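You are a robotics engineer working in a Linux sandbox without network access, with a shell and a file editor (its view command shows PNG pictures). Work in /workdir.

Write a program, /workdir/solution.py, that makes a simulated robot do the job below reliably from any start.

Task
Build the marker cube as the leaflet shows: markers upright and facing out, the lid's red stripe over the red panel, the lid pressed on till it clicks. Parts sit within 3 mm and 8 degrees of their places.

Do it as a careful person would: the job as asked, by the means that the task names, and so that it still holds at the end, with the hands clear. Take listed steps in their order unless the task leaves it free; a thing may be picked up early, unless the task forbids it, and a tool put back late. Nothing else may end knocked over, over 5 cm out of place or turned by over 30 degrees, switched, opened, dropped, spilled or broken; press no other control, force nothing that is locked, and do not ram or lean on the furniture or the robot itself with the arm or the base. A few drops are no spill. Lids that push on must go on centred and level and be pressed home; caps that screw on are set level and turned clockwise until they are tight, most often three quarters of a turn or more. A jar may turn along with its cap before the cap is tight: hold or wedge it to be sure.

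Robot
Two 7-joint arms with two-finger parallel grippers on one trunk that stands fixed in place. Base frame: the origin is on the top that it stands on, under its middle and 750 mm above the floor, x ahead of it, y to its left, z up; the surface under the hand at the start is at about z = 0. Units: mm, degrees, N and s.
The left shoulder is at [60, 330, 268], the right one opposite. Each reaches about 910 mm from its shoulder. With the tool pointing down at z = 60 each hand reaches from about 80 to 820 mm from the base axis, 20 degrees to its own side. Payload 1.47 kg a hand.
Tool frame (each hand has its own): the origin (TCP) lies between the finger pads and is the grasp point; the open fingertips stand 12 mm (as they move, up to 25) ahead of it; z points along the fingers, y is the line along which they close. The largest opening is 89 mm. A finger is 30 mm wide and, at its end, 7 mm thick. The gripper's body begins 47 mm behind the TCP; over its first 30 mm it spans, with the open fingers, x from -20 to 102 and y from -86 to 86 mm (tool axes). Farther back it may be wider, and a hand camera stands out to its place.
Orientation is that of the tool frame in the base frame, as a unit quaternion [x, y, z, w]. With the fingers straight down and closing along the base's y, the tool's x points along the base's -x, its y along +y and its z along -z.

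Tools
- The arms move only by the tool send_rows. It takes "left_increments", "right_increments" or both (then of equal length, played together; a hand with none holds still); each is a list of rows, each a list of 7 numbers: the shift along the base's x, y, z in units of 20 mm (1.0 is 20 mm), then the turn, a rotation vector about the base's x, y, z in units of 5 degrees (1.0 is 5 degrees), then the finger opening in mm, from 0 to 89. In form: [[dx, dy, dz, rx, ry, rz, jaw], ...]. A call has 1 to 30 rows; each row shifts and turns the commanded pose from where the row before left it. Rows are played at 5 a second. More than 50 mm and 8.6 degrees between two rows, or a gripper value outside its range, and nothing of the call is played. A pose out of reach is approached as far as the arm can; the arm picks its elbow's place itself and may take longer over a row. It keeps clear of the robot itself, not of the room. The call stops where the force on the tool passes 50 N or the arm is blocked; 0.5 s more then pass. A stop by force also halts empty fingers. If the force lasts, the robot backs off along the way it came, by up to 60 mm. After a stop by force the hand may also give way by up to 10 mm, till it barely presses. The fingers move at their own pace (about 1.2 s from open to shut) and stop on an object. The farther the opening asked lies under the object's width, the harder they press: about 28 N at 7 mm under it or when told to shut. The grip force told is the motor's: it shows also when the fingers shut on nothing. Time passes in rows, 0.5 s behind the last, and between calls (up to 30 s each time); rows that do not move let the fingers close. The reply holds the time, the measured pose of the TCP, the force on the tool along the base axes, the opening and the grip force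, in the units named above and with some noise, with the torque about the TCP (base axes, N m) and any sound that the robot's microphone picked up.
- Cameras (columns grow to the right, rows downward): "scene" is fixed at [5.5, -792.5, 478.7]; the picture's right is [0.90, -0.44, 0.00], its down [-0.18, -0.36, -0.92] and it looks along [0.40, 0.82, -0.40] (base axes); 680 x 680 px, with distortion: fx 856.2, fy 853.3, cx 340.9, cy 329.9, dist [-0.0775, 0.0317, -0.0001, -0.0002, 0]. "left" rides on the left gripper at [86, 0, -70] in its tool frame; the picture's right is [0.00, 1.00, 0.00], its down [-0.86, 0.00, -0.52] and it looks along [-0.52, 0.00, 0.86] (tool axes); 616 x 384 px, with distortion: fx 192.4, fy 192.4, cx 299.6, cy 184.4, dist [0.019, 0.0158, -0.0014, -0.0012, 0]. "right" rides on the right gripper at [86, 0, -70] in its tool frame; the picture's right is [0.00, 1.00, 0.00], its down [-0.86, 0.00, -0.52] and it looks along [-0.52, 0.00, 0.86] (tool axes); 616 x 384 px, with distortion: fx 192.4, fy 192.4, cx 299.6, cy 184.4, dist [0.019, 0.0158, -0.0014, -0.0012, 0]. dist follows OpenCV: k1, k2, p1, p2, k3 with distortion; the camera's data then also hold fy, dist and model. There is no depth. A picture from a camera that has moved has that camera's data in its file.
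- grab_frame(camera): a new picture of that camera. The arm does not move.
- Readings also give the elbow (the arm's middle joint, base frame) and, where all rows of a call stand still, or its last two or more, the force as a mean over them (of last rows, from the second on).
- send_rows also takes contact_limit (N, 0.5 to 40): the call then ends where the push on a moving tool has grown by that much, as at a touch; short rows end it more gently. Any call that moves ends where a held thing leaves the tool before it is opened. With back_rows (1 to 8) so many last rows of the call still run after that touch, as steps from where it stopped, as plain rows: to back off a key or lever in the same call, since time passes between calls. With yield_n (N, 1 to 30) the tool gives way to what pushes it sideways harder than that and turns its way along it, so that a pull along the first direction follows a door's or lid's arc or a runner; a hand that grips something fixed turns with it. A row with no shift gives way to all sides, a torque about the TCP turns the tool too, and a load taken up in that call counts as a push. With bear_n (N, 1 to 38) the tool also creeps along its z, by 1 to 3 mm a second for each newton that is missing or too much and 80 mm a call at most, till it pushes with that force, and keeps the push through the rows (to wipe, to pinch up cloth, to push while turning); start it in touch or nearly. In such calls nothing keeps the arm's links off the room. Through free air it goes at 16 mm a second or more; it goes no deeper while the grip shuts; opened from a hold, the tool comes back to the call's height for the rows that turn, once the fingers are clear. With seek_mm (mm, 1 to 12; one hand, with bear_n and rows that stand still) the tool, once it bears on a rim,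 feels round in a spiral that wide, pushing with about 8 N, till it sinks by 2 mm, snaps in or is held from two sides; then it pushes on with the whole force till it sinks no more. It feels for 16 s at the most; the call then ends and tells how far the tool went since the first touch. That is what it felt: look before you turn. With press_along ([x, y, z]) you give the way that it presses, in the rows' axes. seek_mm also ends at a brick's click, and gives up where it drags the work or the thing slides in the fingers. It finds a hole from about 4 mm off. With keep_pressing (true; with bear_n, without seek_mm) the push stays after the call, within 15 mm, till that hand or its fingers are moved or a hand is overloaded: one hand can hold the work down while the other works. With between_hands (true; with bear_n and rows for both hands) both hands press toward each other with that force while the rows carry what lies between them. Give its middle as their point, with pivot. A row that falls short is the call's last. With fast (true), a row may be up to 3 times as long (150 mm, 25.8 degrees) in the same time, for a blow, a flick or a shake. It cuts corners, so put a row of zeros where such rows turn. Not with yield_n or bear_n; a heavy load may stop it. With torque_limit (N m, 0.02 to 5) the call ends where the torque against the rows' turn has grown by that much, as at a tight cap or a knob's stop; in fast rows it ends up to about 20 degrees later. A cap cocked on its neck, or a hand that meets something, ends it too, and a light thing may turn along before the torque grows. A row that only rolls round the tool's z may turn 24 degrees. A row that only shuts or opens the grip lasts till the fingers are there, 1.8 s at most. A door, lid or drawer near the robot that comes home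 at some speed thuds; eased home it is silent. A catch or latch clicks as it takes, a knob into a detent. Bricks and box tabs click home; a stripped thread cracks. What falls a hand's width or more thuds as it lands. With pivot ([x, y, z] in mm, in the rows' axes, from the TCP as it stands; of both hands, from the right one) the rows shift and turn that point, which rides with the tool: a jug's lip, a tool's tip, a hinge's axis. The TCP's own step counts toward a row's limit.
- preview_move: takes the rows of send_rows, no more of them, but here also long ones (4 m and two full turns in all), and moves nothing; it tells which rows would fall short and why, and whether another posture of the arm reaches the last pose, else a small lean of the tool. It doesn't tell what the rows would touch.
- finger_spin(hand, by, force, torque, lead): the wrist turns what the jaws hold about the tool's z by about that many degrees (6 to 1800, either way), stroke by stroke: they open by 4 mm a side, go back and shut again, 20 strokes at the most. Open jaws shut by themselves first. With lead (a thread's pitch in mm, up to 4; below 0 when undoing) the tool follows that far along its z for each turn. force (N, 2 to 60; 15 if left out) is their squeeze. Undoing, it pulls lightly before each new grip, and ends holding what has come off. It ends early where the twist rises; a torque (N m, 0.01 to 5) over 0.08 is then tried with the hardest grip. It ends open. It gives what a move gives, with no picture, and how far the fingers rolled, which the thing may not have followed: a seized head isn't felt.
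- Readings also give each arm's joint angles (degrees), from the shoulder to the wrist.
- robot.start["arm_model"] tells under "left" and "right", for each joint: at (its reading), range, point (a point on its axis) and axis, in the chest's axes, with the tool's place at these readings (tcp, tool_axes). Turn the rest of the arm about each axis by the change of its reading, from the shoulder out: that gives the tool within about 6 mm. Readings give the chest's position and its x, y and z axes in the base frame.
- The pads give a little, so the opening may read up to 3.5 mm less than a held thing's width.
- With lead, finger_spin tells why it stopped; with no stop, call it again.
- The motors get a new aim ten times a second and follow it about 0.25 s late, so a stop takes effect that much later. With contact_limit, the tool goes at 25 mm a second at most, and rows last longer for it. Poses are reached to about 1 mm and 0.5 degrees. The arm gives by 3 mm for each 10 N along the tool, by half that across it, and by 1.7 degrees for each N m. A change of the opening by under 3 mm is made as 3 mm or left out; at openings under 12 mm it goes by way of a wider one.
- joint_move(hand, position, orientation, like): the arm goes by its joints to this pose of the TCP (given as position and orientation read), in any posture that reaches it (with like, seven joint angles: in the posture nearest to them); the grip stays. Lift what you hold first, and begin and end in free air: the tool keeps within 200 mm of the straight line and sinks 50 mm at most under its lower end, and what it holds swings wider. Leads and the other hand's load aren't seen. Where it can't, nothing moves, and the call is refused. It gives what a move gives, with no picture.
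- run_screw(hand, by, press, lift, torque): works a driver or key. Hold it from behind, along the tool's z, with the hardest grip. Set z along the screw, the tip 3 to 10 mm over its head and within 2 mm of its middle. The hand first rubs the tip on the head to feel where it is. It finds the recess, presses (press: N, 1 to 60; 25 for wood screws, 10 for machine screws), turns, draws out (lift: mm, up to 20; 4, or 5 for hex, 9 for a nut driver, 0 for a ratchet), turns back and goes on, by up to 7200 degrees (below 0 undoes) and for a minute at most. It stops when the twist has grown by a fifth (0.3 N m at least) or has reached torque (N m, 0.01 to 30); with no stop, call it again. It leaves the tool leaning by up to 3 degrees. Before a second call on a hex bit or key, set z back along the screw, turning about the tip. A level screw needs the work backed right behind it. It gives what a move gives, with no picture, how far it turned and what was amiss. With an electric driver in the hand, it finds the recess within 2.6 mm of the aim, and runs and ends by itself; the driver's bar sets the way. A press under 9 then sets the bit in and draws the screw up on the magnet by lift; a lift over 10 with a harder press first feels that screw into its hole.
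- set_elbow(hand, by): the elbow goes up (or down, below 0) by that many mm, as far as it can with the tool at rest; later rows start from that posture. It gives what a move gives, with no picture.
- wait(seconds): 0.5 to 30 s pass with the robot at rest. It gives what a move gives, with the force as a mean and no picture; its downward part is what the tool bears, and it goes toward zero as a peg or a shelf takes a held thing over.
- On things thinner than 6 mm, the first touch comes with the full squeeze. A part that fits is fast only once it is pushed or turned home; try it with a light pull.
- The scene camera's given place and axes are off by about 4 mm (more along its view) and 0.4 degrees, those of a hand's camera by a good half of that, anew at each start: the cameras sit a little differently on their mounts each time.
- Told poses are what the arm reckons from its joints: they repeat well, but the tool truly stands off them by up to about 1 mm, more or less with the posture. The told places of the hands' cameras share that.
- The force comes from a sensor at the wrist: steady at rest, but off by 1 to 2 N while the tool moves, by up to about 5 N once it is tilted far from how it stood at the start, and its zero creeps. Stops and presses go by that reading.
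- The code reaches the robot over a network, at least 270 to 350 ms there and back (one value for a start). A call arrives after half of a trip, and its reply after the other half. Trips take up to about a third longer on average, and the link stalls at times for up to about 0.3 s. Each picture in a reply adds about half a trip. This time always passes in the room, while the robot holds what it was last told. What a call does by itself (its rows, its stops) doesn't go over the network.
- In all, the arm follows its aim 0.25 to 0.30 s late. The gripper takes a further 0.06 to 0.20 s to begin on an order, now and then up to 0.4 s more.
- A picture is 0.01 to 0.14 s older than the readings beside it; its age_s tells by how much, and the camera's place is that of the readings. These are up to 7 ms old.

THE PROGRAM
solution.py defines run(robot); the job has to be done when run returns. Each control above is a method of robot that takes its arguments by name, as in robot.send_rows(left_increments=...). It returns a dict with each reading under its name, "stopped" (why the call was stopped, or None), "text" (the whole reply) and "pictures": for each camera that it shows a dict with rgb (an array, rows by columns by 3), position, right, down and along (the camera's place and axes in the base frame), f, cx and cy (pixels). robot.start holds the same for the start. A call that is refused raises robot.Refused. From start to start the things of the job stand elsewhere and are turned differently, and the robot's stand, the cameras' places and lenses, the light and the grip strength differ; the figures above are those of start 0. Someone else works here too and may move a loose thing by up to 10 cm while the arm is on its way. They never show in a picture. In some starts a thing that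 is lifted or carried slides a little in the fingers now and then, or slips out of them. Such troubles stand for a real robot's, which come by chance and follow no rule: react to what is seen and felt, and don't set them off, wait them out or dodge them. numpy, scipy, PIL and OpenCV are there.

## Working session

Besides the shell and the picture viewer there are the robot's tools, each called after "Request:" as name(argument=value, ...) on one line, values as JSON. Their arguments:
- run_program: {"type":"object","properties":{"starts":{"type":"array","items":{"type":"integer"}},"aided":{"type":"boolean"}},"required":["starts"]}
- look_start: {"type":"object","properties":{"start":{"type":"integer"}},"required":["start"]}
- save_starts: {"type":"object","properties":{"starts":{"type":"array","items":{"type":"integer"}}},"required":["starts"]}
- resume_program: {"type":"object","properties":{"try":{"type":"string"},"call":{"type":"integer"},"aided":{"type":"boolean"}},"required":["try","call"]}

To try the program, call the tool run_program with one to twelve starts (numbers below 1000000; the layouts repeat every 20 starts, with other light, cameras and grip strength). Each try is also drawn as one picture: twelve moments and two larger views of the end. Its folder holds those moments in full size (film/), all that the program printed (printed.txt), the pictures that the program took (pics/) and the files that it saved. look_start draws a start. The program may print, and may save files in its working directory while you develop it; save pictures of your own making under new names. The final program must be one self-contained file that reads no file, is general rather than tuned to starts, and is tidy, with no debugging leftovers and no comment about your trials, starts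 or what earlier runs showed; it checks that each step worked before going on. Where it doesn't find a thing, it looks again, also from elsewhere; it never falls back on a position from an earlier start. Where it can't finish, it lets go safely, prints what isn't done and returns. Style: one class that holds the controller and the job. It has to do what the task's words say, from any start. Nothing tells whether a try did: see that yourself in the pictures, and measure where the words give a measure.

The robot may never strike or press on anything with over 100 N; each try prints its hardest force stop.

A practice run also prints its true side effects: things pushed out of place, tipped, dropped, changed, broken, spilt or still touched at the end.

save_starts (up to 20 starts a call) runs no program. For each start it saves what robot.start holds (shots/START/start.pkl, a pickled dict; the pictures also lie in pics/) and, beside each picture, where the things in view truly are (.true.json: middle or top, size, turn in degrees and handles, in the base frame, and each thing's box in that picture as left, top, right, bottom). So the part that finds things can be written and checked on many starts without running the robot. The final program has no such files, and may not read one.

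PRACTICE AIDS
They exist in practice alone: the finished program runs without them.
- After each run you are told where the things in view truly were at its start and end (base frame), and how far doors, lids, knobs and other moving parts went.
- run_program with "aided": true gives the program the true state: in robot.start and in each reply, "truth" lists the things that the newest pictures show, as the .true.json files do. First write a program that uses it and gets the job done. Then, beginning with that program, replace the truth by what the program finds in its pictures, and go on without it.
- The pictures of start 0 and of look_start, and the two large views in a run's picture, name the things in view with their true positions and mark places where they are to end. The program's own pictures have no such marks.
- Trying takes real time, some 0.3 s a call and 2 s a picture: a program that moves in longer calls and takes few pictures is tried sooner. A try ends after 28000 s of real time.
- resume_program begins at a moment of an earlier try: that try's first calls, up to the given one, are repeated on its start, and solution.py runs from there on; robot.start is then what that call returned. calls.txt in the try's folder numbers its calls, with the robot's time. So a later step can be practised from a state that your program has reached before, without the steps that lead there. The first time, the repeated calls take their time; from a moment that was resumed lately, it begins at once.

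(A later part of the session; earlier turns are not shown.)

Request:
run_program(starts=[300,303,305,307,309,312,315,316,318,319], aided=true)

```text
start 300: the program ran to its end; ended at 1004 s after 541 calls; force stops 0; side effects: none; picture: runs/022_start300/film.png
truly, at the start (base frame, mm): cube base middle [295.0, 31.0, 51.0], turned 144.0 degrees; brass weight middle [371.0, 292.0, 28.0], turned -125.0 degrees; brass weight middle [340.0, 448.0, 11.0], turned 172.0 degrees; corner post middle [329.0, 386.0, 48.0], turned -98.0 degrees; corner post middle [321.0, 330.0, 48.0], turned -98.0 degrees; corner post middle [313.0, 275.0, 48.0], turned -98.0 degrees; corner post middle [305.0, 220.0, 48.0], turned -98.0 degrees; red marker panel middle [320.0, -308.0, 45.0], turned -90.0 degrees; blue marker panel middle [210.0, -308.0, 45.0], turned -90.0 degrees; green marker panel middle [375.0, -308.0, 45.0], turned -90.0 degrees; yellow marker panel middle [265.0, -308.0, 45.0], turned -90.0 degrees; cube lid middle [258.0, -161.0, 19.0], turned -1.0 degrees; small white box middle [481.0, 451.0, 34.0], turned -90.0 degrees; leaflet middle [525.0, 50.0, 133.0], turned -90.0 degrees; kitting board middle [290.0, -240.0, 11.0], turned -90.0 degrees; kitting board middle [257.0, 311.0, 10.0], turned -98.0 degrees
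truly, at the end (base frame, mm): cube base middle [295.0, 29.0, 51.0], turned 143.0 degrees; brass weight middle [299.0, 3.0, 34.0], turned 142.0 degrees; brass weight middle [320.0, 32.0, 34.0], turned 99.0 degrees; steel weight middle [270.0, 25.0, 34.0], turned -108.0 degrees; corner post middle [231.0, 19.0, 54.0], turned 144.0 degrees; corner post middle [304.0, -36.0, 54.0], turned -127.0 degrees; corner post middle [360.0, 38.0, 54.0], turned -129.0 degrees; corner post middle [286.0, 93.0, 54.0], turned -128.0 degrees; red marker panel middle [322.0, 66.0, 56.0], turned 144.0 degrees; blue marker panel middle [258.0, 57.0, 56.0], turned -127.0 degrees; green marker panel middle [267.0, -8.0, 56.0], turned -37.0 degrees; yellow marker panel middle [331.0, 1.0, 56.0], turned 53.0 degrees; cube lid middle [295.0, 29.0, 105.0], turned 143.0 degrees; test lamp switch middle [417.0, -511.0, 30.0], turned to 7.0 degrees (shut -7.0, open 7.0); tracker power switch middle [445.0, -650.0, 51.0], turned to -7.0 degrees (shut -7.0, open 7.0); violet test lamp middle [436.0, -486.0, 42.0], turned 142.0 degrees
truly, parts that move: test lamp switch turns from -7 (shut) to 7 (open) degrees: 7 at the start, 7 to 7 on the way, 7 at the end; tracker power switch turns from -7 (shut) to 7 (open) degrees: -7 at the start, -7 to -7 on the way, -7 at the end; log key slides from 0 (shut) to 5 (open) mm: -0 at the start, -0 to -0 on the way, -0 at the end; table scale tare button slides from 0 (shut) to 2 (open) mm: -0 at the start, -0 to -0 on the way, -0 at the end

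start 303: the program ran to its end; ended at 798 s after 428 calls; force stops 0; side effects: none; picture: runs/022_start303/film.png
truly, at the start (base frame, mm): cube base middle [320.0, 174.0, 51.0], turned -82.0 degrees; brass weight middle [373.0, 306.0, 20.0], turned -104.0 degrees; brass weight middle [325.0, 586.0, 11.0], turned -176.0 degrees; steel weight middle [214.0, 394.0, 28.0], turned 132.0 degrees; corner post middle [350.0, 524.0, 48.0], turned -90.0 degrees; corner post middle [350.0, 468.0, 48.0], turned -90.0 degrees; corner post middle [350.0, 412.0, 48.0], turned -90.0 degrees; corner post middle [350.0, 356.0, 48.0], turned -90.0 degrees; red marker panel middle [320.0, -208.0, 45.0], turned -90.0 degrees; blue marker panel middle [210.0, -208.0, 45.0], turned -90.0 degrees; green marker panel middle [375.0, -208.0, 45.0], turned -90.0 degrees; yellow marker panel middle [265.0, -208.0, 45.0], turned -90.0 degrees; cube lid middle [301.0, -5.0, 17.0], turned -117.0 degrees; leaflet middle [525.0, 150.0, 133.0], turned -90.0 degrees; small white box middle [481.0, 551.0, 34.0], turned -90.0 degrees; kitting board middle [290.0, -140.0, 11.0], turned -90.0 degrees
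truly, at the end (base frame, mm): cube base middle [320.0, 173.0, 51.0], turned -82.0 degrees; corner post middle [373.0, 135.0, 54.0], turned -174.0 degrees; corner post middle [268.0, 213.0, 54.0], turned -82.0 degrees; corner post middle [281.0, 121.0, 54.0], turned -173.0 degrees; red marker panel middle [274.0, 167.0, 56.0], turned -81.0 degrees; blue marker panel middle [326.0, 128.0, 56.0], turned 9.0 degrees; cube lid middle [320.0, 173.0, 105.0], turned -82.0 degrees; kitting board middle [290.0, 440.0, 10.0], turned -90.0 degrees; tracker power switch middle [445.0, -550.0, 51.0], turned to -7.0 degrees (shut -7.0, open 7.0); log key middle [445.0, -600.0, 48.0], slid to -0.0 (shut 0.0, open 5.0); calibration key middle [445.0, -650.0, 48.0], slid to -0.0 (shut 0.0, open 5.0); test lamp switch middle [417.0, -411.0, 30.0], turned to 7.0 degrees (shut -7.0, open 7.0); grey lead middle [76.0, -494.0, 11.0]; yellow lead middle [75.0, -588.0, 11.0]; small white box middle [481.0, 551.0, 34.0], turned -90.0 degrees; record key middle [445.0, -700.0, 48.0], slid to -0.0 (shut 0.0, open 5.0)
truly, parts that move: tracker power switch turns from -7 (shut) to 7 (open) degrees: -7 at the start, -7 to -7 on the way, -7 at the end; log key slides from 0 (shut) to 5 (open) mm: -0 at the start, -0 to -0 on the way, -0 at the end; test lamp switch turns from -7 (shut) to 7 (open) degrees: 7 at the start, 7 to 7 on the way, 7 at the end; table scale tare button slides from 0 (shut) to 2 (open) mm: -0 at the start, -0 to -0 on the way, -0 at the end; calibration key slides from 0 (shut) to 5 (open) mm: -0 at the start, -0 to -0 on the way, -0 at the end; record key slides from 0 (shut) to 5 (open) mm: -0 at the start, -0 to -0 on the way, -0 at the end

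start 305: the program ran to its end; ended at 915 s after 491 calls; force stops 0; side effects: none; picture: runs/022_start305/film.png
truly, at the start (base frame, mm): cube base middle [344.0, 57.0, 51.0], turned -55.0 degrees; brass weight middle [336.0, 234.0, 28.0], turned 142.0 degrees; brass weight middle [341.0, 431.0, 28.0], turned -99.0 degrees; steel weight middle [172.0, 239.0, 20.0], turned 103.0 degrees; corner post middle [400.0, 424.0, 48.0], turned -90.0 degrees; corner post middle [400.0, 368.0, 48.0], turned -90.0 degrees; corner post middle [400.0, 312.0, 48.0], turned -90.0 degrees; corner post middle [400.0, 256.0, 48.0], turned -90.0 degrees; red marker panel middle [371.0, -316.0, 45.0], turned -88.0 degrees; blue marker panel middle [262.0, -320.0, 45.0], turned -88.0 degrees; green marker panel middle [426.0, -314.0, 45.0], turned -88.0 degrees; yellow marker panel middle [316.0, -318.0, 45.0], turned -88.0 degrees; cube lid middle [392.0, -114.0, 17.0], turned 96.0 degrees; leaflet middle [575.0, 50.0, 133.0], turned -90.0 degrees; kitting board middle [339.0, -249.0, 11.0], turned -88.0 degrees; kitting board middle [340.0, 340.0, 10.0], turned -90.0 degrees
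truly, at the end (base frame, mm): cube base middle [345.0, 57.0, 51.0], turned -55.0 degrees; corner post middle [410.0, 46.0, 54.0], turned -144.0 degrees; corner post middle [281.0, 68.0, 54.0], turned -144.0 degrees; corner post middle [355.0, 121.0, 54.0], turned -55.0 degrees; corner post middle [334.0, -7.0, 54.0], turned -147.0 degrees; red marker panel middle [308.0, 30.0, 56.0], turned -54.0 degrees; green marker panel middle [383.0, 83.0, 56.0], turned 125.0 degrees; yellow marker panel middle [318.0, 94.0, 56.0], turned -144.0 degrees; cube lid middle [345.0, 57.0, 105.0], turned -55.0 degrees; grey lead middle [126.0, -594.0, 11.0]; table scale tare button middle [244.0, 720.0, 19.0], slid to -0.0 (shut 0.0, open 2.0); test lamp switch middle [467.0, -511.0, 30.0], turned to 7.0 degrees (shut -7.0, open 7.0); yellow lead middle [125.0, -688.0, 11.0]; kitting board middle [340.0, 340.0, 10.0], turned -90.0 degrees; grey plug middle [28.0, -570.0, 15.0], turned -90.0 degrees; tracker power switch middle [495.0, -650.0, 51.0], turned to -7.0 degrees (shut -7.0, open 7.0)
truly, parts that move: test lamp switch turns from -7 (shut) to 7 (open) degrees: 7 at the start, 7 to 7 on the way, 7 at the end; tracker power switch turns from -7 (shut) to 7 (open) degrees: -7 at the start, -7 to -7 on the way, -7 at the end; table scale tare button slides from 0 (shut) to 2 (open) mm: -0 at the start, -0 to -0 on the way, -0 at the end; mailer box lid turns from 0 (shut) to 125 (open) degrees: -0 at the start, -0 to -0 on the way, -0 at the end

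start 307: the program ran to its end; ended at 1123 s after 593 calls; force stops 0; side effects: none; picture: runs/022_start307/film.png
truly, at the start (base frame, mm): cube base middle [313.0, 78.0, 51.0], turned -20.0 degrees; brass weight middle [377.0, 296.0, 28.0], turned 15.0 degrees; brass weight middle [251.0, 252.0, 28.0], turned -12.0 degrees; steel weight middle [197.0, 239.0, 28.0], turned -151.0 degrees; corner post middle [349.0, 403.0, 48.0], turned -99.0 degrees; corner post middle [339.0, 348.0, 48.0], turned -99.0 degrees; corner post middle [330.0, 293.0, 48.0], turned -99.0 degrees; corner post middle [321.0, 237.0, 48.0], turned -99.0 degrees; red marker panel middle [320.0, -308.0, 45.0], turned -90.0 degrees; blue marker panel middle [210.0, -308.0, 45.0], turned -90.0 degrees; green marker panel middle [375.0, -308.0, 45.0], turned -90.0 degrees; yellow marker panel middle [265.0, -308.0, 45.0], turned -90.0 degrees; cube lid middle [295.0, -156.0, 19.0], turned -134.0 degrees; leaflet middle [525.0, 50.0, 133.0], turned -90.0 degrees; kitting board middle [290.0, -240.0, 11.0], turned -90.0 degrees; kitting board middle [276.0, 330.0, 10.0], turned -99.0 degrees
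truly, at the end (base frame, mm): cube base middle [314.0, 78.0, 51.0], turned -20.0 degrees; brass weight middle [290.0, 67.0, 34.0], turned 26.0 degrees; brass weight middle [303.0, 101.0, 34.0], turned -52.0 degrees; steel weight middle [337.0, 89.0, 34.0], turned -141.0 degrees; corner post middle [372.0, 105.0, 54.0], turned 160.0 degrees; corner post middle [255.0, 50.0, 54.0], turned -110.0 degrees; corner post middle [286.0, 137.0, 54.0], turned -111.0 degrees; corner post middle [341.0, 19.0, 54.0], turned -112.0 degrees; red marker panel middle [297.0, 35.0, 56.0], turned -20.0 degrees; green marker panel middle [329.0, 121.0, 56.0], turned 160.0 degrees; yellow marker panel middle [271.0, 93.0, 56.0], turned -110.0 degrees; cube lid middle [314.0, 78.0, 105.0], turned -20.0 degrees; test lamp switch middle [417.0, -511.0, 30.0], turned to 7.0 degrees (shut -7.0, open 7.0); tracker power switch middle [445.0, -650.0, 51.0], turned to -7.0 degrees (shut -7.0, open 7.0); violet test lamp middle [436.0, -486.0, 42.0], turned 142.0 degrees; grey lead middle [76.0, -594.0, 11.0]
truly, parts that move: test lamp switch turns from -7 (shut) to 7 (open) degrees: 7 at the start, 7 to 7 on the way, 7 at the end; tracker power switch turns from -7 (shut) to 7 (open) degrees: -7 at the start, -7 to -7 on the way, -7 at the end; table scale tare button slides from 0 (shut) to 2 (open) mm: -0 at the start, -0 to -0 on the way, -0 at the end

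start 309: the program ran to its end; ended at 1019 s after 550 calls; force stops 0; side effects: none; picture: runs/022_start309/film.png
truly, at the start (base frame, mm): cube base middle [313.0, -95.0, 51.0], turned 179.0 degrees; brass weight middle [438.0, 266.0, 28.0], turned -48.0 degrees; brass weight middle [377.0, 393.0, 11.0], turned -2.0 degrees; corner post middle [400.0, 324.0, 48.0], turned -90.0 degrees; corner post middle [400.0, 268.0, 48.0], turned -90.0 degrees; corner post middle [400.0, 212.0, 48.0], turned -90.0 degrees; corner post middle [400.0, 156.0, 48.0], turned -90.0 degrees; red marker panel middle [370.0, -408.0, 45.0], turned -90.0 degrees; blue marker panel middle [260.0, -408.0, 45.0], turned -90.0 degrees; green marker panel middle [425.0, -408.0, 45.0], turned -90.0 degrees; yellow marker panel middle [315.0, -408.0, 45.0], turned -90.0 degrees; cube lid middle [298.0, -277.0, 19.0], turned 41.0 degrees; kitting board middle [340.0, -340.0, 11.0], turned -90.0 degrees; leaflet middle [575.0, -50.0, 133.0], turned -90.0 degrees; violet test lamp middle [486.0, -586.0, 42.0], turned 142.0 degrees; test lamp switch middle [467.0, -611.0, 30.0], turned to 7.0 degrees (shut -7.0, open 7.0)
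truly, at the end (base frame, mm): cube base middle [313.0, -95.0, 51.0], turned 179.0 degrees; brass weight middle [331.0, -78.0, 34.0], turned -141.0 degrees; brass weight middle [331.0, -113.0, 34.0], turned -36.0 degrees; steel weight middle [295.0, -113.0, 34.0], turned -13.0 degrees; corner post middle [268.0, -48.0, 54.0], turned -91.0 degrees; corner post middle [360.0, -50.0, 54.0], turned -91.0 degrees; corner post middle [358.0, -142.0, 54.0], turned -91.0 degrees; corner post middle [266.0, -141.0, 54.0], turned -90.0 degrees; blue marker panel middle [266.0, -95.0, 56.0], turned -91.0 degrees; green marker panel middle [312.0, -141.0, 56.0], turned -1.0 degrees; yellow marker panel middle [359.0, -96.0, 56.0], turned 89.0 degrees; cube lid middle [313.0, -95.0, 105.0], turned 179.0 degrees; table scale middle [330.0, 675.0, 9.0], turned -90.0 degrees; test lamp switch middle [467.0, -611.0, 30.0], turned to 7.0 degrees (shut -7.0, open 7.0); grey lead middle [126.0, -694.0, 11.0]; kitting board middle [341.0, -340.0, 11.0], turned -90.0 degrees
truly, parts that move: test lamp switch turns from -7 (shut) to 7 (open) degrees: 7 at the start, 7 to 7 on the way, 7 at the end; table scale tare button slides from 0 (shut) to 2 (open) mm: -0 at the start, -0 to -0 on the way, -0 at the end

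start 312: the program ran to its end; ended at 853 s after 429 calls; force stops 0; side effects: none; picture: runs/022_start312/film.png
truly, at the start (base frame, mm): cube base middle [392.0, 96.0, 51.0], turned -112.0 degrees; brass weight middle [440.0, 223.0, 28.0], turned 129.0 degrees; brass weight middle [323.0, 419.0, 28.0], turned -40.0 degrees; steel weight middle [184.0, 220.0, 11.0], turned 89.0 degrees; corner post middle [402.0, 404.0, 48.0], turned -92.0 degrees; corner post middle [401.0, 348.0, 48.0], turned -92.0 degrees; corner post middle [399.0, 292.0, 48.0], turned -92.0 degrees; corner post middle [397.0, 236.0, 48.0], turned -92.0 degrees; red marker panel middle [370.0, -308.0, 45.0], turned -90.0 degrees; blue marker panel middle [260.0, -308.0, 45.0], turned -90.0 degrees; green marker panel middle [425.0, -308.0, 45.0], turned -90.0 degrees; yellow marker panel middle [315.0, -308.0, 45.0], turned -90.0 degrees; cube lid middle [391.0, -175.0, 19.0], turned -175.0 degrees; kitting board middle [340.0, -240.0, 11.0], turned -90.0 degrees; leaflet middle [575.0, 50.0, 133.0], turned -90.0 degrees; kitting board middle [340.0, 321.0, 10.0], turned -92.0 degrees
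truly, at the end (base frame, mm): cube base middle [384.0, 98.0, 51.0], turned -112.0 degrees; brass weight middle [408.0, 109.0, 34.0], turned 152.0 degrees; brass weight middle [374.0, 122.0, 34.0], turned -100.0 degrees; steel weight middle [395.0, 75.0, 34.0], turned 177.0 degrees; corner post middle [411.0, 38.0, 54.0], turned 158.0 degrees; corner post middle [359.0, 159.0, 54.0], turned -112.0 degrees; corner post middle [444.0, 124.0, 54.0], turned -111.0 degrees; corner post middle [325.0, 73.0, 54.0], turned -110.0 degrees; red marker panel middle [342.0, 117.0, 56.0], turned -112.0 degrees; blue marker panel middle [367.0, 56.0, 56.0], turned -22.0 degrees; green marker panel middle [427.0, 81.0, 56.0], turned 68.0 degrees; yellow marker panel middle [401.0, 141.0, 56.0], turned 158.0 degrees; cube lid middle [384.0, 98.0, 105.0], turned -112.0 degrees; grey lead middle [126.0, -594.0, 11.0]; test lamp switch middle [467.0, -511.0, 30.0], turned to 7.0 degrees (shut -7.0, open 7.0); yellow lead middle [125.0, -688.0, 11.0]
truly, parts that move: test lamp switch turns from -7 (shut) to 7 (open) degrees: 7 at the start, 7 to 7 on the way, 7 at the end; tracker power switch turns from -7 (shut) to 7 (open) degrees: -7 at the start, -7 to -7 on the way, -7 at the end; table scale tare button slides from 0 (shut) to 2 (open) mm: -0 at the start, -0 to -0 on the way, -0 at the end; mailer box lid turns from 0 (shut) to 125 (open) degrees: -0 at the start, -0 to -0 on the way, -0 at the end

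start 315: the program ran to its end; ended at 1785 s after 932 calls; force stops 0; side effects: none; picture: runs/022_start315/film.png
truly, at the start (base frame, mm): cube base middle [324.0, 52.0, 51.0], turned 27.0 degrees; brass weight middle [289.0, 357.0, 28.0], turned -156.0 degrees; brass weight middle [285.0, 449.0, 28.0], turned 165.0 degrees; steel weight middle [157.0, 264.0, 20.0], turned -123.0 degrees; corner post middle [400.0, 424.0, 48.0], turned -90.0 degrees; corner post middle [400.0, 368.0, 48.0], turned -90.0 degrees; corner post middle [400.0, 312.0, 48.0], turned -90.0 degrees; corner post middle [400.0, 256.0, 48.0], turned -90.0 degrees; red marker panel middle [370.0, -308.0, 45.0], turned -90.0 degrees; blue marker panel middle [260.0, -308.0, 45.0], turned -90.0 degrees; green marker panel middle [425.0, -308.0, 45.0], turned -90.0 degrees; yellow marker panel middle [315.0, -308.0, 45.0], turned -90.0 degrees; cube lid middle [354.0, -128.0, 19.0], turned 98.0 degrees; kitting board middle [340.0, 340.0, 10.0], turned -90.0 degrees; small white box middle [531.0, 451.0, 34.0], turned -90.0 degrees; leaflet middle [575.0, 50.0, 133.0], turned -90.0 degrees
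truly, at the end (base frame, mm): cube base middle [324.0, 52.0, 51.0], turned 27.0 degrees; corner post middle [343.0, 114.0, 54.0], turned -153.0 degrees; corner post middle [304.0, -10.0, 54.0], turned -62.0 degrees; corner post middle [261.0, 71.0, 54.0], turned -61.0 degrees; green marker panel middle [303.0, 93.0, 56.0], turned -152.0 degrees; yellow marker panel middle [328.0, -261.0, 21.0], turned -64.0 degrees; cube lid middle [324.0, 52.0, 105.0], turned 27.0 degrees; grey lead middle [126.0, -594.0, 11.0]; table scale tare button middle [244.0, 720.0, 19.0], slid to -0.0 (shut 0.0, open 2.0); test lamp switch middle [467.0, -511.0, 30.0], turned to 7.0 degrees (shut -7.0, open 7.0); yellow lead middle [125.0, -688.0, 11.0]; kitting board middle [340.0, 340.0, 10.0], turned -90.0 degrees; grey plug middle [28.0, -570.0, 15.0], turned -90.0 degrees; tracker power switch middle [495.0, -650.0, 51.0], turned to -7.0 degrees (shut -7.0, open 7.0); violet test lamp middle [486.0, -486.0, 42.0], turned 142.0 degrees; grey plug middle [28.0, -618.0, 15.0], turned -90.0 degrees
truly, parts that move: test lamp switch turns from -7 (shut) to 7 (open) degrees: 7 at the start, 7 to 7 on the way, 7 at the end; table scale tare button slides from 0 (shut) to 2 (open) mm: -0 at the start, -0 to -0 on the way, -0 at the end; tracker power switch turns from -7 (shut) to 7 (open) degrees: -7 at the start, -7 to -7 on the way, -7 at the end

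start 316: the program ran to its end; ended at 2600 s after 1209 calls; force stops 0; side effects: none; picture: runs/022_start316/film.png
truly, at the start (base frame, mm): cube base middle [378.0, 94.0, 51.0], turned 78.0 degrees; brass weight middle [359.0, 472.0, 20.0], turned -70.0 degrees; brass weight middle [449.0, 371.0, 28.0], turned -102.0 degrees; steel weight middle [207.0, 234.0, 20.0], turned 72.0 degrees; corner post middle [400.0, 424.0, 48.0], turned -90.0 degrees; corner post middle [400.0, 368.0, 48.0], turned -90.0 degrees; corner post middle [400.0, 312.0, 48.0], turned -90.0 degrees; corner post middle [400.0, 256.0, 48.0], turned -90.0 degrees; red marker panel middle [370.0, -308.0, 45.0], turned -90.0 degrees; blue marker panel middle [260.0, -308.0, 45.0], turned -90.0 degrees; green marker panel middle [425.0, -308.0, 45.0], turned -90.0 degrees; yellow marker panel middle [315.0, -308.0, 45.0], turned -90.0 degrees; cube lid middle [379.0, -147.0, 19.0], turned -46.0 degrees; leaflet middle [575.0, 50.0, 133.0], turned -90.0 degrees; kitting board middle [340.0, -240.0, 11.0], turned -90.0 degrees; kitting board middle [340.0, 340.0, 10.0], turned -90.0 degrees
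truly, at the end (base frame, mm): cube base middle [361.0, 95.0, 51.0], turned 77.0 degrees; brass weight middle [373.0, 73.0, 34.0], turned -146.0 degrees; brass weight middle [339.0, 82.0, 34.0], turned -122.0 degrees; steel weight middle [347.0, 116.0, 34.0], turned 80.0 degrees; corner post middle [326.0, 151.0, 54.0], turned 162.0 degrees; corner post middle [395.0, 39.0, 54.0], turned -100.0 degrees; corner post middle [306.0, 61.0, 54.0], turned -103.0 degrees; corner post middle [486.0, 376.0, 14.0], turned -54.0 degrees; red marker panel middle [323.0, -575.0, 2.0], turned -31.0 degrees; blue marker panel middle [398.0, 99.0, 39.0], turned 148.0 degrees; green marker panel middle [316.0, 106.0, 56.0], turned -102.0 degrees; yellow marker panel middle [350.0, 50.0, 56.0], turned -14.0 degrees; cube lid middle [379.0, -147.0, 19.0], turned -46.0 degrees; grey lead middle [126.0, -594.0, 11.0]; table scale tare button middle [244.0, 720.0, 19.0], slid to -0.0 (shut 0.0, open 2.0); test lamp switch middle [467.0, -511.0, 30.0], turned to 7.0 degrees (shut -7.0, open 7.0)
truly, parts that move: table scale tare button slides from 0 (shut) to 2 (open) mm: -0 at the start, -0 to -0 on the way, -0 at the end; test lamp switch turns from -7 (shut) to 7 (open) degrees: 7 at the start, 7 to 7 on the way, 7 at the end; mailer box lid turns from 0 (shut) to 125 (open) degrees: -0 at the start, -0 to -0 on the way, -0 at the end

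start 318: the program ran to its end; ended at 1581 s after 803 calls; force stops 0; side effects: none; picture: runs/022_start318/film.png
truly, at the start (base frame, mm): cube base middle [323.0, 55.0, 51.0], turned 22.0 degrees; brass weight middle [305.0, 223.0, 28.0], turned 119.0 degrees; brass weight middle [427.0, 186.0, 11.0], turned -2.0 degrees; steel weight middle [272.0, 323.0, 28.0], turned -14.0 degrees; corner post middle [400.0, 424.0, 48.0], turned -90.0 degrees; corner post middle [400.0, 368.0, 48.0], turned -90.0 degrees; corner post middle [400.0, 312.0, 48.0], turned -90.0 degrees; corner post middle [400.0, 256.0, 48.0], turned -90.0 degrees; red marker panel middle [370.0, -308.0, 45.0], turned -90.0 degrees; blue marker panel middle [260.0, -308.0, 45.0], turned -90.0 degrees; green marker panel middle [425.0, -308.0, 45.0], turned -90.0 degrees; yellow marker panel middle [315.0, -308.0, 45.0], turned -90.0 degrees; cube lid middle [385.0, -156.0, 19.0], turned 143.0 degrees; leaflet middle [575.0, 50.0, 133.0], turned -90.0 degrees; kitting board middle [340.0, -240.0, 11.0], turned -90.0 degrees; kitting board middle [340.0, 340.0, 10.0], turned -90.0 degrees
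truly, at the end (base frame, mm): cube base middle [323.0, 55.0, 51.0], turned 22.0 degrees; brass weight middle [314.0, 31.0, 34.0], turned 124.0 degrees; brass weight middle [300.0, 65.0, 34.0], turned 32.0 degrees; steel weight middle [334.0, 78.0, 34.0], turned -131.0 degrees; corner post middle [348.0, 115.0, 54.0], turned -157.0 degrees; corner post middle [298.0, -5.0, 54.0], turned -67.0 degrees; corner post middle [263.0, 80.0, 54.0], turned -66.0 degrees; corner post middle [384.0, 30.0, 54.0], turned -68.0 degrees; red marker panel middle [341.0, 13.0, 56.0], turned 22.0 degrees; blue marker panel middle [365.0, 73.0, 56.0], turned 113.0 degrees; green marker panel middle [306.0, 98.0, 56.0], turned -158.0 degrees; yellow marker panel middle [281.0, 38.0, 56.0], turned -68.0 degrees; cube lid middle [323.0, 55.0, 105.0], turned 22.0 degrees; grey lead middle [126.0, -594.0, 11.0]; test lamp switch middle [467.0, -511.0, 30.0], turned to 7.0 degrees (shut -7.0, open 7.0); yellow lead middle [125.0, -688.0, 11.0]
truly, parts that move: test lamp switch turns from -7 (shut) to 7 (open) degrees: 7 at the start, 7 to 7 on the way, 7 at the end; table scale tare button slides from 0 (shut) to 2 (open) mm: -0 at the start, -0 to -0 on the way, -0 at the end

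start 319: the program ran to its end; ended at 2364 s after 1272 calls; force stops 1, the hardest at 55 N; side effects: none; picture: runs/022_start319/film.png
truly, at the start (base frame, mm): cube base middle [314.0, -26.0, 51.0], turned 94.0 degrees; brass weight middle [310.0, 249.0, 28.0], turned -164.0 degrees; brass weight middle [267.0, 361.0, 28.0], turned 89.0 degrees; steel weight middle [197.0, 196.0, 28.0], turned -16.0 degrees; corner post middle [348.0, 391.0, 48.0], turned -90.0 degrees; corner post middle [348.0, 335.0, 48.0], turned -90.0 degrees; corner post middle [348.0, 279.0, 48.0], turned -90.0 degrees; corner post middle [348.0, 223.0, 48.0], turned -90.0 degrees; red marker panel middle [320.0, -358.0, 45.0], turned -90.0 degrees; blue marker panel middle [210.0, -358.0, 45.0], turned -90.0 degrees; green marker panel middle [375.0, -358.0, 45.0], turned -90.0 degrees; yellow marker panel middle [265.0, -358.0, 45.0], turned -90.0 degrees; cube lid middle [256.0, -231.0, 19.0], turned 116.0 degrees; leaflet middle [525.0, 0.0, 133.0], turned -90.0 degrees; kitting board middle [288.0, 307.0, 10.0], turned -90.0 degrees; small white box middle [481.0, 401.0, 34.0], turned -90.0 degrees
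truly, at the end (base frame, mm): cube base middle [314.0, -26.0, 51.0], turned 94.0 degrees; corner post middle [363.0, -68.0, 54.0], turned -86.0 degrees; corner post middle [271.0, -74.0, 54.0], turned -87.0 degrees; corner post middle [265.0, 18.0, 54.0], turned -86.0 degrees; red marker panel middle [286.0, -330.0, 23.0], turned -95.0 degrees; blue marker panel middle [164.0, -324.0, 45.0], turned -96.0 degrees; green marker panel middle [268.0, -29.0, 56.0], turned -86.0 degrees; yellow marker panel middle [284.0, -352.0, 27.0], turned -96.0 degrees; cube lid middle [314.0, -26.0, 105.0], turned 94.0 degrees; test lamp switch middle [417.0, -561.0, 30.0], turned to 7.0 degrees (shut -7.0, open 7.0); violet test lamp middle [436.0, -536.0, 42.0], turned 142.0 degrees; table scale middle [280.0, 725.0, 9.0], turned -90.0 degrees; tracker power switch middle [445.0, -700.0, 51.0], turned to -7.0 degrees (shut -7.0, open 7.0); grey lead middle [76.0, -644.0, 11.0]; kitting board middle [288.0, 307.0, 10.0], turned -90.0 degrees; small white box middle [481.0, 401.0, 34.0], turned -90.0 degrees
truly, parts that move: test lamp switch turns from -7 (shut) to 7 (open) degrees: 7 at the start, 7 to 7 on the way, 7 at the end; table scale tare button slides from 0 (shut) to 2 (open) mm: -0 at the start, -0 to -0 on the way, -0 at the end; tracker power switch turns from -7 (shut) to 7 (open) degrees: -7 at the start, -7 to -7 on the way, -7 at the end
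```

```bash
cd /workdir; python w/sum.py 022
```

```text
022_start300 c541 v104 
  DROP BASEMOVE brass weight [ 84. -47.   0.] -4 c122 v26 brass weight the base is not where it was >(293 30 -0 y143 t0), 0.84 brs br
  DROP BASEMOVE steel weight [73. -1.  0.] 1 c200 v40 steel weight the base is not where it was >(295 30 -0 y143 t0), 0.82 st co(q0.82/0.57/0.95/119) co co co#2
  DROP yellow panel [293. -53. 189.] None c347 v68 yellow panel SLIP ye(q0.62/0.43/0.1/330) >(229 2 1 y153 t90), 0.93 UPRIGHT 180 0.97 0.97 ye gr bl#2 re(q0.54/0.96/0.0/0)
  DROP BASEMOVE lid [-65. -56.   0.] -9 c501 v98 lid the base is not where it was >(294 27 0 y143 t0), 0.72 li => The marker cube is built.
022_start303 c428 v87  br br st co co co co
  DROP BASEMOVE yellow panel [ 47. -16.   0.] 14 c291 v61 yellow panel the base is not where it was >(320 173 -0 y-81 t0), 0.78 ye gr bl re li => The marker cube is built.
022_start305 c491 v103  br
   c112 v27 brass weight it is not where it was >(252 389 8 y5 t0), 0.93 br st co co co
  DROP BASEMOVE corner post [ 57. -70.   0.] -4 c248 v57 corner post SLIP >(422 155 -0 y46 t0), 0.87
   c272 v63 corner post the base is not where it was >(343 56 -0 y-54 t0), 0.85 co
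  DROP BASEMOVE yellow panel [29. 83.  0.] 0 c317 v72 yellow panel the base is not where it was >(344 56 -0 y-54 t0), 0.82 ye
  DROP green panel [420.   8. 199.] thud c367 v80 green panel SLIP >(422 -7 0 y85 t0), 0.86 gr bl re lip => The marker cube is built.
022_start307 c593 v120 
  DROP brass weight [335. 184. 181.] thud c94 v22 brass weight SLIP >(335 180 10 y-9 t90), 0.87 br br st co co(q0.86/0.58/0.92/140) co co ye
  DROP green panel [ 373. -307.  199.] None c326 v70 green panel SLIP >(375 -290 20 y-89 t49), 0.97 >(313 -306 8 y-88 t0), 0.51 >(313 -306 8 y-89 t0), 0.5
   c386 v86 ASIDE green panel s35/180
   c395 v87 green panel it is not where it was >(295 -509 9 y117 t84), 0.95 UPRIGHT 0 0.87 1.0
   c428 v94 green panel it is upside down UPRIGHT 0 1.0 0.87 gr
  DROP BASEMOVE blue panel [-29. -58.   0.] -7 c497 v104 blue panel the base is not where it was >(314 77 -0 y-20 t0), 0.75 bl re li => The marker cube is built.
022_start309 c550 v105  br br st co(q0.87/0.55/0.97/122) co co co
  DROP yellow panel [359. -96. 191.] None c323 v64 yellow panel SLIP ye(q0.58/0.43/0.17/383) >(385 -164 2 y7 t81), 0.97 UPRIGHT 0 1.0 0.96 ye gr bl
  DROP BASEMOVE red panel [-33.  84.   0.] -14
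  DROP red panel [ 370. -408.  197.] None c456 v88 red panel SLIP >(370 -421 8 y-90 t0), 0.9
   c486 v94 red panel the base is not where it was >(312 -96 0 y178 t0), 0.74 re li => The marker cube is built.
022_start312 c429 v89  brs br
   c138 v32 ASIDE steel weight s-20/90 sts co co co co ye gr bl re
  DROP BASEMOVE lid [31. 34.  0.] 4 c394 v83 lid the base is not where it was >(383 97 0 y-111 t0), 0.72 li => The marker cube is built.
022_start315 c932 v195 
  DROP brass weight [314.  29.  90.] None c103 v23 brass weight SLIP br(q0.72/0.6/0.22/78) >(314 30 34 y-149 t92), 0.8 br
   c173 v36 brass weight it is not where it was >(273 409 7 y-2 t0), 0.87 br
  DROP steel weight [312. 153. 182.] thud c222 v46 steel weight SLIP >(364 119 10 y109 t90), 0.8 st co
  DROP BASEMOVE corner post [60. 35.  0.] 5 c327 v65 corner post the base is not where it was >(323 51 -0 y27 t0), 0.87 co(q0.85/0.53/0.95/147) co co
  DROP BASEMOVE yellow panel [-13. -55.   0.] 4 c420 v84 yellow panel the base is not where it was
  DROP yellow panel [ 278. -306.  268.] thud c424 v84 yellow panel SLIP >(275 -271 8 y-78 t12), 0.97 >(254 -306 8 y-88 t0), 0.49 >(254 -306 8 y-89 t0), 0.59 >(323 51 0 y27 t0), 0.84
   c494 v103 yellow panel the fingers did not close on it properly
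   c505 v105 yellow panel the fingers did not close on it properly
   c521 v107 yellow panel the fingers did not close on it properly
   c532 v109 yellow panel the fingers did not close on it properly
   c543 v111 yellow panel the fingers did not close on it properly
   c561 v113 yellow panel the fingers did not close on it properly
   c577 v115 yellow panel the fingers did not close on it properly
   c588 v117 yellow panel the fingers did not close on it properly
   c599 v119 yellow panel the fingers did not close on it properly
   c610 v121 yellow panel the fingers did not close on it properly
   c611 v121 GAVE UP the yellow panel could not be put in >(307 -266 8 y-77 t10), 0.97 >(464 -270 7 y-77 t0), 0.84 >(303 -295 8 y-77 t6), 0.7 >(410 -284 8 y-77 t0), 0.8 gr
   c684 v140 blue panel it is not where it was >(295 -296 8 y-76 t0), 0.45 >(295 -296 8 y-77 t0), 0.49
   c734 v153 blue panel the fingers did not close on it properly
   c742 v154 blue panel it is not where it was >(292 -269 8 y-77 t0), 0.61 >(292 -269 9 y-77 t0), 0.63 >(291 -299 8 y-78 t0), 0.67
   c800 v170 blue panel the fingers did not close on it properly
   c811 v172 blue panel the fingers did not close on it properly bl re
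   c865 v183 lid it is not where it was >(338 -114 8 y109 t0), 0.84
  DROP BASEMOVE lid [77. -7.  0.] 12 c899 v189 lid the base is not where it was >(323 51 1 y27 t0), 0.76 li => The marker cube is built.
022_start316 c1209 v292  brs
   c127 v28 brass weight SLIP br(q0.79/0.76/0.37/49) >(357 79 21 y-3 t0), 0.94 br st co co
  DROP BASEMOVE corner post [53.  8.  0.] -13 c242 v54 corner post the base is not where it was >(372 95 -0 y76 t0), 0.83 co co ye
  DROP green panel [351. -73. 199.] thud c333 v72 green panel SLIP >(271 -111 8 y75 t80), 0.96 UPRIGHT 0 0.87 1.0
   c371 v79 green panel it is upside down UPRIGHT 0 0.99 0.86 gr bl
  DROP red panel [417.  85. 190.] None c468 v95 red panel it does not go in
   c471 v95 red panel SLIP re(q0.58/0.65/0.12/220) >(442 117 17 y-8 t89), 0.91
   c496 v99 red panel the fingers met something on their way to it
   c506 v100 red panel the fingers met something on their way to it
   c514 v101 red panel the fingers met something on their way to it
   c532 v103 red panel the fingers did not close on it properly
   c547 v105 ASIDE red panel s0/90 UPRIGHT 0 1.0 0.83
   c599 v112 red panel the base is not where it was [no base] [no base]
   c639 v123 red panel the base is nowhere to be seen [no base] [no base]
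   c674 v134 red panel the base is nowhere to be seen [no base] [no base]
   c709 v145 red panel the base is nowhere to be seen [no base]
   c728 v149 red panel SLIP
   c729 v149 GAVE UP the red panel could not be put in >(337 -544 0 y-31 t0), 0.53 >(303 -607 1 y148 t90), 0.97 [no base] [no base]
   c804 v171 lid the base is nowhere to be seen [no base] [no base]
   c841 v182 lid the base is nowhere to be seen [no base] [no base]
   c878 v193 lid the base is nowhere to be seen [no base] [no base]
   c912 v204 lid the base is nowhere to be seen [no base] [no base]
   c949 v215 lid the base is nowhere to be seen [no base] [no base]
   c983 v226 lid the base is nowhere to be seen [no base] [no base]
   c1021 v237 lid the base is nowhere to be seen [no base] [no base]
   c1061 v248 lid the base is nowhere to be seen [no base] [no base]
   c1095 v259 lid the base is nowhere to be seen [no base] [no base]
   c1132 v270 lid the base is nowhere to be seen [no base] [no base]
   c1170 v281 lid the base is nowhere to be seen [no base] [no base]
   c1206 v292 lid the base is nowhere to be seen
   c1206 v292 GAVE UP the lid could not be put in => The marker cube is built.
022_start318 c803 v145 
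  DROP BASEMOVE brass weight [-45.   8.   0.] 1 c94 v23 brass weight the base is not where it was >(322 55 0 y22 t0), 0.88 brs br st co
  DROP corner post [240. 141. 205.] thud c239 v49 corner post SLIP >(163 111 8 y112 t90), 0.85 co co
  DROP corner post [348. 250. 204.] thud c342 v67 corner post SLIP >(369 300 17 y143 t90), 0.84
   c363 v72 corner post the fingers met something on their way to it
   c374 v74 corner post the fingers met something on their way to it
   c385 v76 corner post the fingers met something on their way to it
   c396 v78 corner post the fingers met something on their way to it
   c407 v80 corner post the fingers met something on their way to it
   c419 v82 corner post the fingers met something on their way to it
   c430 v84 corner post the fingers met something on their way to it
   c441 v86 corner post the fingers met something on their way to it
   c453 v88 ASIDE corner post s0/270
   c454 v88 corner post SLIP >(362 316 16 y111 t90), 0.84
   c475 v93 ASIDE corner post s0/270 co ye
  DROP green panel [246.  72. 198.] None c566 v108 green panel SLIP gr(q0.67/0.39/0.26/149) >(140 83 1 y85 t90), 0.89 UPRIGHT 0 0.87 1.0
   c618 v115 green panel it is upside down UPRIGHT 0 1.0 0.87 gr bl
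  DROP BASEMOVE red panel [-4. 90.  0.] -5 c712 v130 red panel the base is not where it was >(323 55 -0 y22 t0), 0.72 re
  DROP BASEMOVE lid [  9. -60.   0.] 10 c763 v139 lid the base is not where it was >(323 55 -0 y22 t0), 0.65 li => The marker cube is built.
022_start319 c1272 v271  br br
  DROP BASEMOVE steel weight [-72. -24.   0.] 15 c156 v33 steel weight the base is not where it was >(313 -25 -0 y94 t0), 0.87 st co
  DROP BASEMOVE corner post [ 58. -32.   0.] 4 c233 v47 corner post the base is not where it was >(313 -25 -0 y94 t0), 0.85 co co co#2
   c333 v65 yellow panel SLIP >(274 -370 9 y-89 t39), 0.94 >(325 -358 7 y-89 t0), 0.42 >(325 -358 7 y-89 t0), 0.45
   c393 v81 yellow panel the fingers met something on their way to it
   c401 v83 yellow panel it is not where it was >(268 -369 9 y-91 t39), 0.89 >(308 -385 37 y165 t85), 0.56 >(308 -354 8 y-91 t9), 0.68
   c461 v99 yellow panel the fingers met something on their way to it
   c470 v101 yellow panel the fingers met something on their way to it
   c484 v103 yellow panel the right arm fell short
   c502 v105 yellow panel the fingers met something on their way to it
   c514 v107 yellow panel the fingers met something on their way to it
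   c529 v109 yellow panel it is not where it was >(257 -358 9 y-94 t38), 0.88 >(358 -353 8 y-94 t0), 0.88 >(277 -332 -1 y85 t32), 0.4 >(302 -334 8 y-94 t6), 0.87 >(249 -218 8 y112 t0), 0.88
   c627 v131 yellow panel the fingers met something on their way to it
   c647 v133 yellow panel the right arm fell short
   c661 v135 yellow panel the fingers met something on their way to it
   c662 v135 GAVE UP the yellow panel could not be put in >(247 -350 9 y-96 t39), 0.9 [no red ] [no red ] >(245 -209 8 y109 t0), 0.87 gr
   c762 v157 blue panel the right arm fell short >(184 -329 7 y-97 t0), 0.63
   c777 v160 blue panel the right arm fell short >(184 -330 7 y-96 t0), 0.73
   c790 v163 blue panel the right arm fell short >(185 -329 7 y-96 t0), 0.67
   c804 v166 blue panel the right arm fell short >(184 -329 7 y-97 t0), 0.64
   c818 v169 blue panel the right arm fell short >(185 -329 7 y-96 t0), 0.73
   c831 v172 blue panel the right arm fell short >(185 -329 7 y-97 t0), 0.68
   c846 v175 blue panel the right arm fell short >(185 -329 7 y-97 t0), 0.62
   c861 v178 blue panel the right arm fell short >(185 -330 8 y-96 t0), 0.73
   c882 v183 blue panel the fingers met something on their way to it
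   c887 v183 blue panel the right arm was stopped >(185 -329 8 y-96 t0), 0.69
   c903 v186 blue panel the right arm fell short >(184 -329 7 y-97 t0), 0.65
   c916 v189 blue panel the right arm fell short
   c916 v189 GAVE UP the blue panel could not be put in >(184 -330 7 y-96 t0), 0.73 >(299 -321 8 y-93 t0), 0.41
   c960 v202 red panel the fingers met something on their way to it
   c969 v204 red panel the fingers met something on their way to it
   c981 v206 red panel the fingers met something on their way to it
   c990 v208 red panel the fingers met something on their way to it
   c996 v209 red panel it is not where it was >(226 -347 9 y-97 t39), 0.9 [no red ] >(280 -321 7 y-96 t0), 0.39 >(227 -205 7 y108 t0), 0.8
   c1060 v228 red panel the fingers met something on their way to it
   c1074 v230 red panel the fingers met something on their way to it
   c1087 v232 red panel the fingers met something on their way to it
   c1101 v234 red panel the fingers met something on their way to it
   c1114 v236 red panel the fingers met something on their way to it
   c1124 v237 red panel it is not where it was >(249 -348 41 y-96 t110), 0.96 [no red ] [no red ]
   c1178 v251 red panel the red panel is nowhere to be seen
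   c1178 v251 GAVE UP the red panel could not be put in [no red ] [no red ]
  DROP BASEMOVE lid [-15.  64.   0.] 7 c1231 v265 lid the base is not where it was >(313 -25 0 y94 t0), 0.77 li => The marker cube is built.
```

```bash
cd /workdir; cat w/lv.py w/sl.sh; awk '/view 63 /{f=1} f{print} /view 84 /{exit}' runs/022_start319/log.txt | grep -v 'elbow\|PRINT' | bash w/sl.sh | cut -c1-190 | grep -v '^ view' | awk 'NR<16 || /spot|plans|room|sight|TROUBLE|TOUCH|stopped/'
```

```text
from core import *
def lv(run,n):
    d=pickle.load(open(glob.glob(f'/workdir/runs/{run}*/v{n:03d}.pkl')[0],'rb'))
    v=make_view(d['picture'],d['camera'],gripper_body(d['tool'],d['opening'])); v.d=d; return v
def pic(run,n,crop=None,sc=1,gamma=.65):
    d=pickle.load(open(glob.glob(f'/workdir/runs/{run}*/v{n:03d}.pkl')[0],'rb'))
    return show(d['picture'],crop,sc,gamma,str(n))
if __name__=='__main__':
    run,cols,sc=sys.argv[1],int(sys.argv[2]),float(sys.argv[3]); crop=None if sys.argv[4]=='-' else tuple(map(int,sys.argv[4].split(',')))
    mont([pic(run,int(n),crop,sc) for n in sys.argv[5:]],cols,'/tmp/a.png')
#!/bin/bash
# short log
sed -E "s/ F \[[^]]*\]//; s/  +/ /g; s/; the comm.*//; s/\{'contact_limit': ([0-9.]+)\}/c\1/; s/stopped in row [0-9]+ \([a-z ]*\): the force on the tool changed by as much as was asked/TOUCH/; s/, /,/g" "$@"
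check corner post whole 0.84 [-0. -0.1 -0.2 -0. -0. 0. ] part 0.83 0.99 135 [ 0.2 0.3 -1.12 -0.37 -0.27 0.19]
==== yellow panel
plans [(2.2,'r',90,0),(2.8,'r',-90,0),(3.9,'r',-90,20),(4.4,'r',90,20)]
room yellow panel 50.0
plans [(2.2,'r',90,0),(2.8,'r',-90,0),(3.9,'r',-90,20),(4.4,'r',90,20)]
 mv317 l t548 [256.2 273.3 246.9] y-264 e [-0.6 -0.1 -1.1 0.2 0.2 0. ] o 32.1 0.1 J [14,-58,1,156,1,82,-69] 
 mv318 l t550 [249.5 529.9 340.6] y-240 e [ 0.4 0.5 0.8 -0.2 0.1 -0.3] o 32.1 0.0 J [-3,-47,-27,131,-20,92,-83] 
 mv319 r t552 [ 254.7 -468. 287.2] y-166 e [ 0.2 -0.2 -0.5 -0.2 0.2 0.2] o 88.8 0.0 J [-31,-49,-3,146,-2,83,-46] 
 mv320 r t554 [ 258. -405.8 235.2] y-210 e [-0.8 -0. 0.2 0.1 -0.3 -0.2] o 88.8 0.1 J [-40,-58,14,158,12,80,-5] 
 mv321 r t556 [ 263. -344.5 182.2] y-250 e [ 0. -0.7 -0.2 -0.2 0.2 0.1] o 88.8 0.0 J [-42,-68,32,165,30,80,36] 
 mv323 r t560 [ 265.1 -313. 155.4] y-270 e [-0. -0.2 -0.7 -0.3 -0.2 0.1] o 88.8 0.0 J [-14,-59,19,170,17,68,80] 
 mv324 r t560 [ 264.9 -311.8 146.5] y90 e [-0.2 1. 0.4 0.3 -0. -0.2] o 88.8 0.0 J [-13,-58,19,171,18,66,80] 
sight yellow panel (264.67 -357.66 7.90 y-89.9 t0.0) moved [-0.1 0. -0.3 0. -0. 0.3] q 0.95 0.99 86
plans [(2.2,'r',-270,0),(2.8,'r',-90,0),(3.9,'r',-90,20),(5.0,'r',-270,20)]
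 mv326 r t563 [ 264.9 -357.9 146.6] y-270 e [-0. -0.2 0.1 -0.2 0.1 0. ] o 21.6 0.1 J [-20,-56,14,172,12,64,72] 
sight yellow panel (264.70 -357.61 7.77 y-90.0 t0.0) moved [ 0. 0. -0.1 0. -0. -0.1] q 0.97 0.99 210
 mv333 r t574 [ 265.3 -357.7 198.8] y-270 e [-0.1 0.4 0.1 -0. -0.2 0.1] o 0.0 20.2 J [-21,-59,11,164,10,74,72] stopped in row 3 (right hand): the held thing left the tool
TROUBLE yellow panel it slipped out of the fingers
sight green panel (374.79 -357.65 8.01 y-90.0 t0.0) moved [-0.1 0.3 0. 0. 0. -0.3] q 0.88 0.99 667
sight blue panel (209.91 -356.83 7.80 y-89.5 t0.0) moved [ 0.4 1.2 0.6 0. -0. 0.6] q 0.93 0.98 234
sight red panel (325.17 -358.99 7.86 y-91.1 t0.0) moved [ 5.4 -1.4 -0.4 -0. 0. -1.5] q 0.31 0.4 387
sight lid (255.78 -230.87 8.44 y116.4 t0.0) moved [-0.1 0. 0.1 -0. -0. 0.1] q 0.91 1.0 711
spot yellow panel ('(274.01 -370.62 9.35 y-89.7 t39.0)',0.94)
spot red panel ('(325.54 -358.47 7.78 y-89.7 t0.0)',0.42)
spot red panel ('(325.36 -358.24 7.38 y-89.4 t0.0)',0.45)
plans [(26.4,'r',-269,35),(28.9,'r',-180,'s-35/180'),(33.4,'r',-89,-35),(34.2,'r',-269,0)]
room yellow panel 50.0
plans [(26.4,'r',-269,35),(28.9,'r',-180,'s-35/180'),(33.4,'r',-89,-35),(34.2,'r',-269,0)]
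sight yellow panel (273.03 -370.48 9.02 y-89.9 t39.3) moved [-1. 0.1 -0.3 -1.2 0.3 -0.2] q 0.88 0.99 217
plans [(25.6,'r',89,35),(29.7,'r',-180,'s-35/180'),(32.5,'r',-91,-35),(34.1,'r',89,0)]
sight yellow panel (272.88 -369.99 8.43 y-89.8 t39.4) moved [-0.2 0.5 -0.6 0.3 0.1 0. ] q 0.89 0.93 307
 mv393 r t701 [ 329.9 -395.9 79.2] y89 e [ 10.9 -12.3 15. -0.4 -0.4 0.1] o 22.5 0.0 J [-26,17,0,128,16,83,67] c6 TOUCH
TROUBLE yellow panel the fingers met something on their way to it
plans [(27.9,'r',90,35),(29.6,'r',-180,'s-35/180'),(33.3,'r',-90,-35),(33.8,'r',90,0)]
room yellow panel 50.0
plans [(27.9,'r',90,35),(29.6,'r',-180,'s-35/180'),(33.3,'r',-90,-35),(33.8,'r',90,0)]
sight yellow panel (289.82 -331.57 36.79 y-1.0 t89.5) moved [ 16.9 38.4 28.4 78.6 -126.8 99.1] q 0.55 1.0 58
plans [(36.7,'r',-182,'s-35/90'),(78.6,'r',-2,'s35/270'),(100.7,'r',89,'s-20/180'),(107.4,'r',-91,'s20/0')]
sight yellow panel (292.21 -333.74 43.21 y1.7 t88.0) moved [ 2.4 -2.2 6.4 -1.6 -3.1 0.6] q 0.39 0.67 189
TROUBLE yellow panel it is not where it was
```

```bash
cd /workdir; python w/lv.py 022_start319 3 1 0 64 65 66 67 68 80 81 82 83 2>&1 | tail -2
```

```text
                   ~~~~^^^
IndexError: tuple index out of range
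```

```bash
cd /workdir/w; python lv.py 022_start319 3 1 - 65 66 67 68 80 81 2>&1 | tail -2
```

```text
(no output)
```

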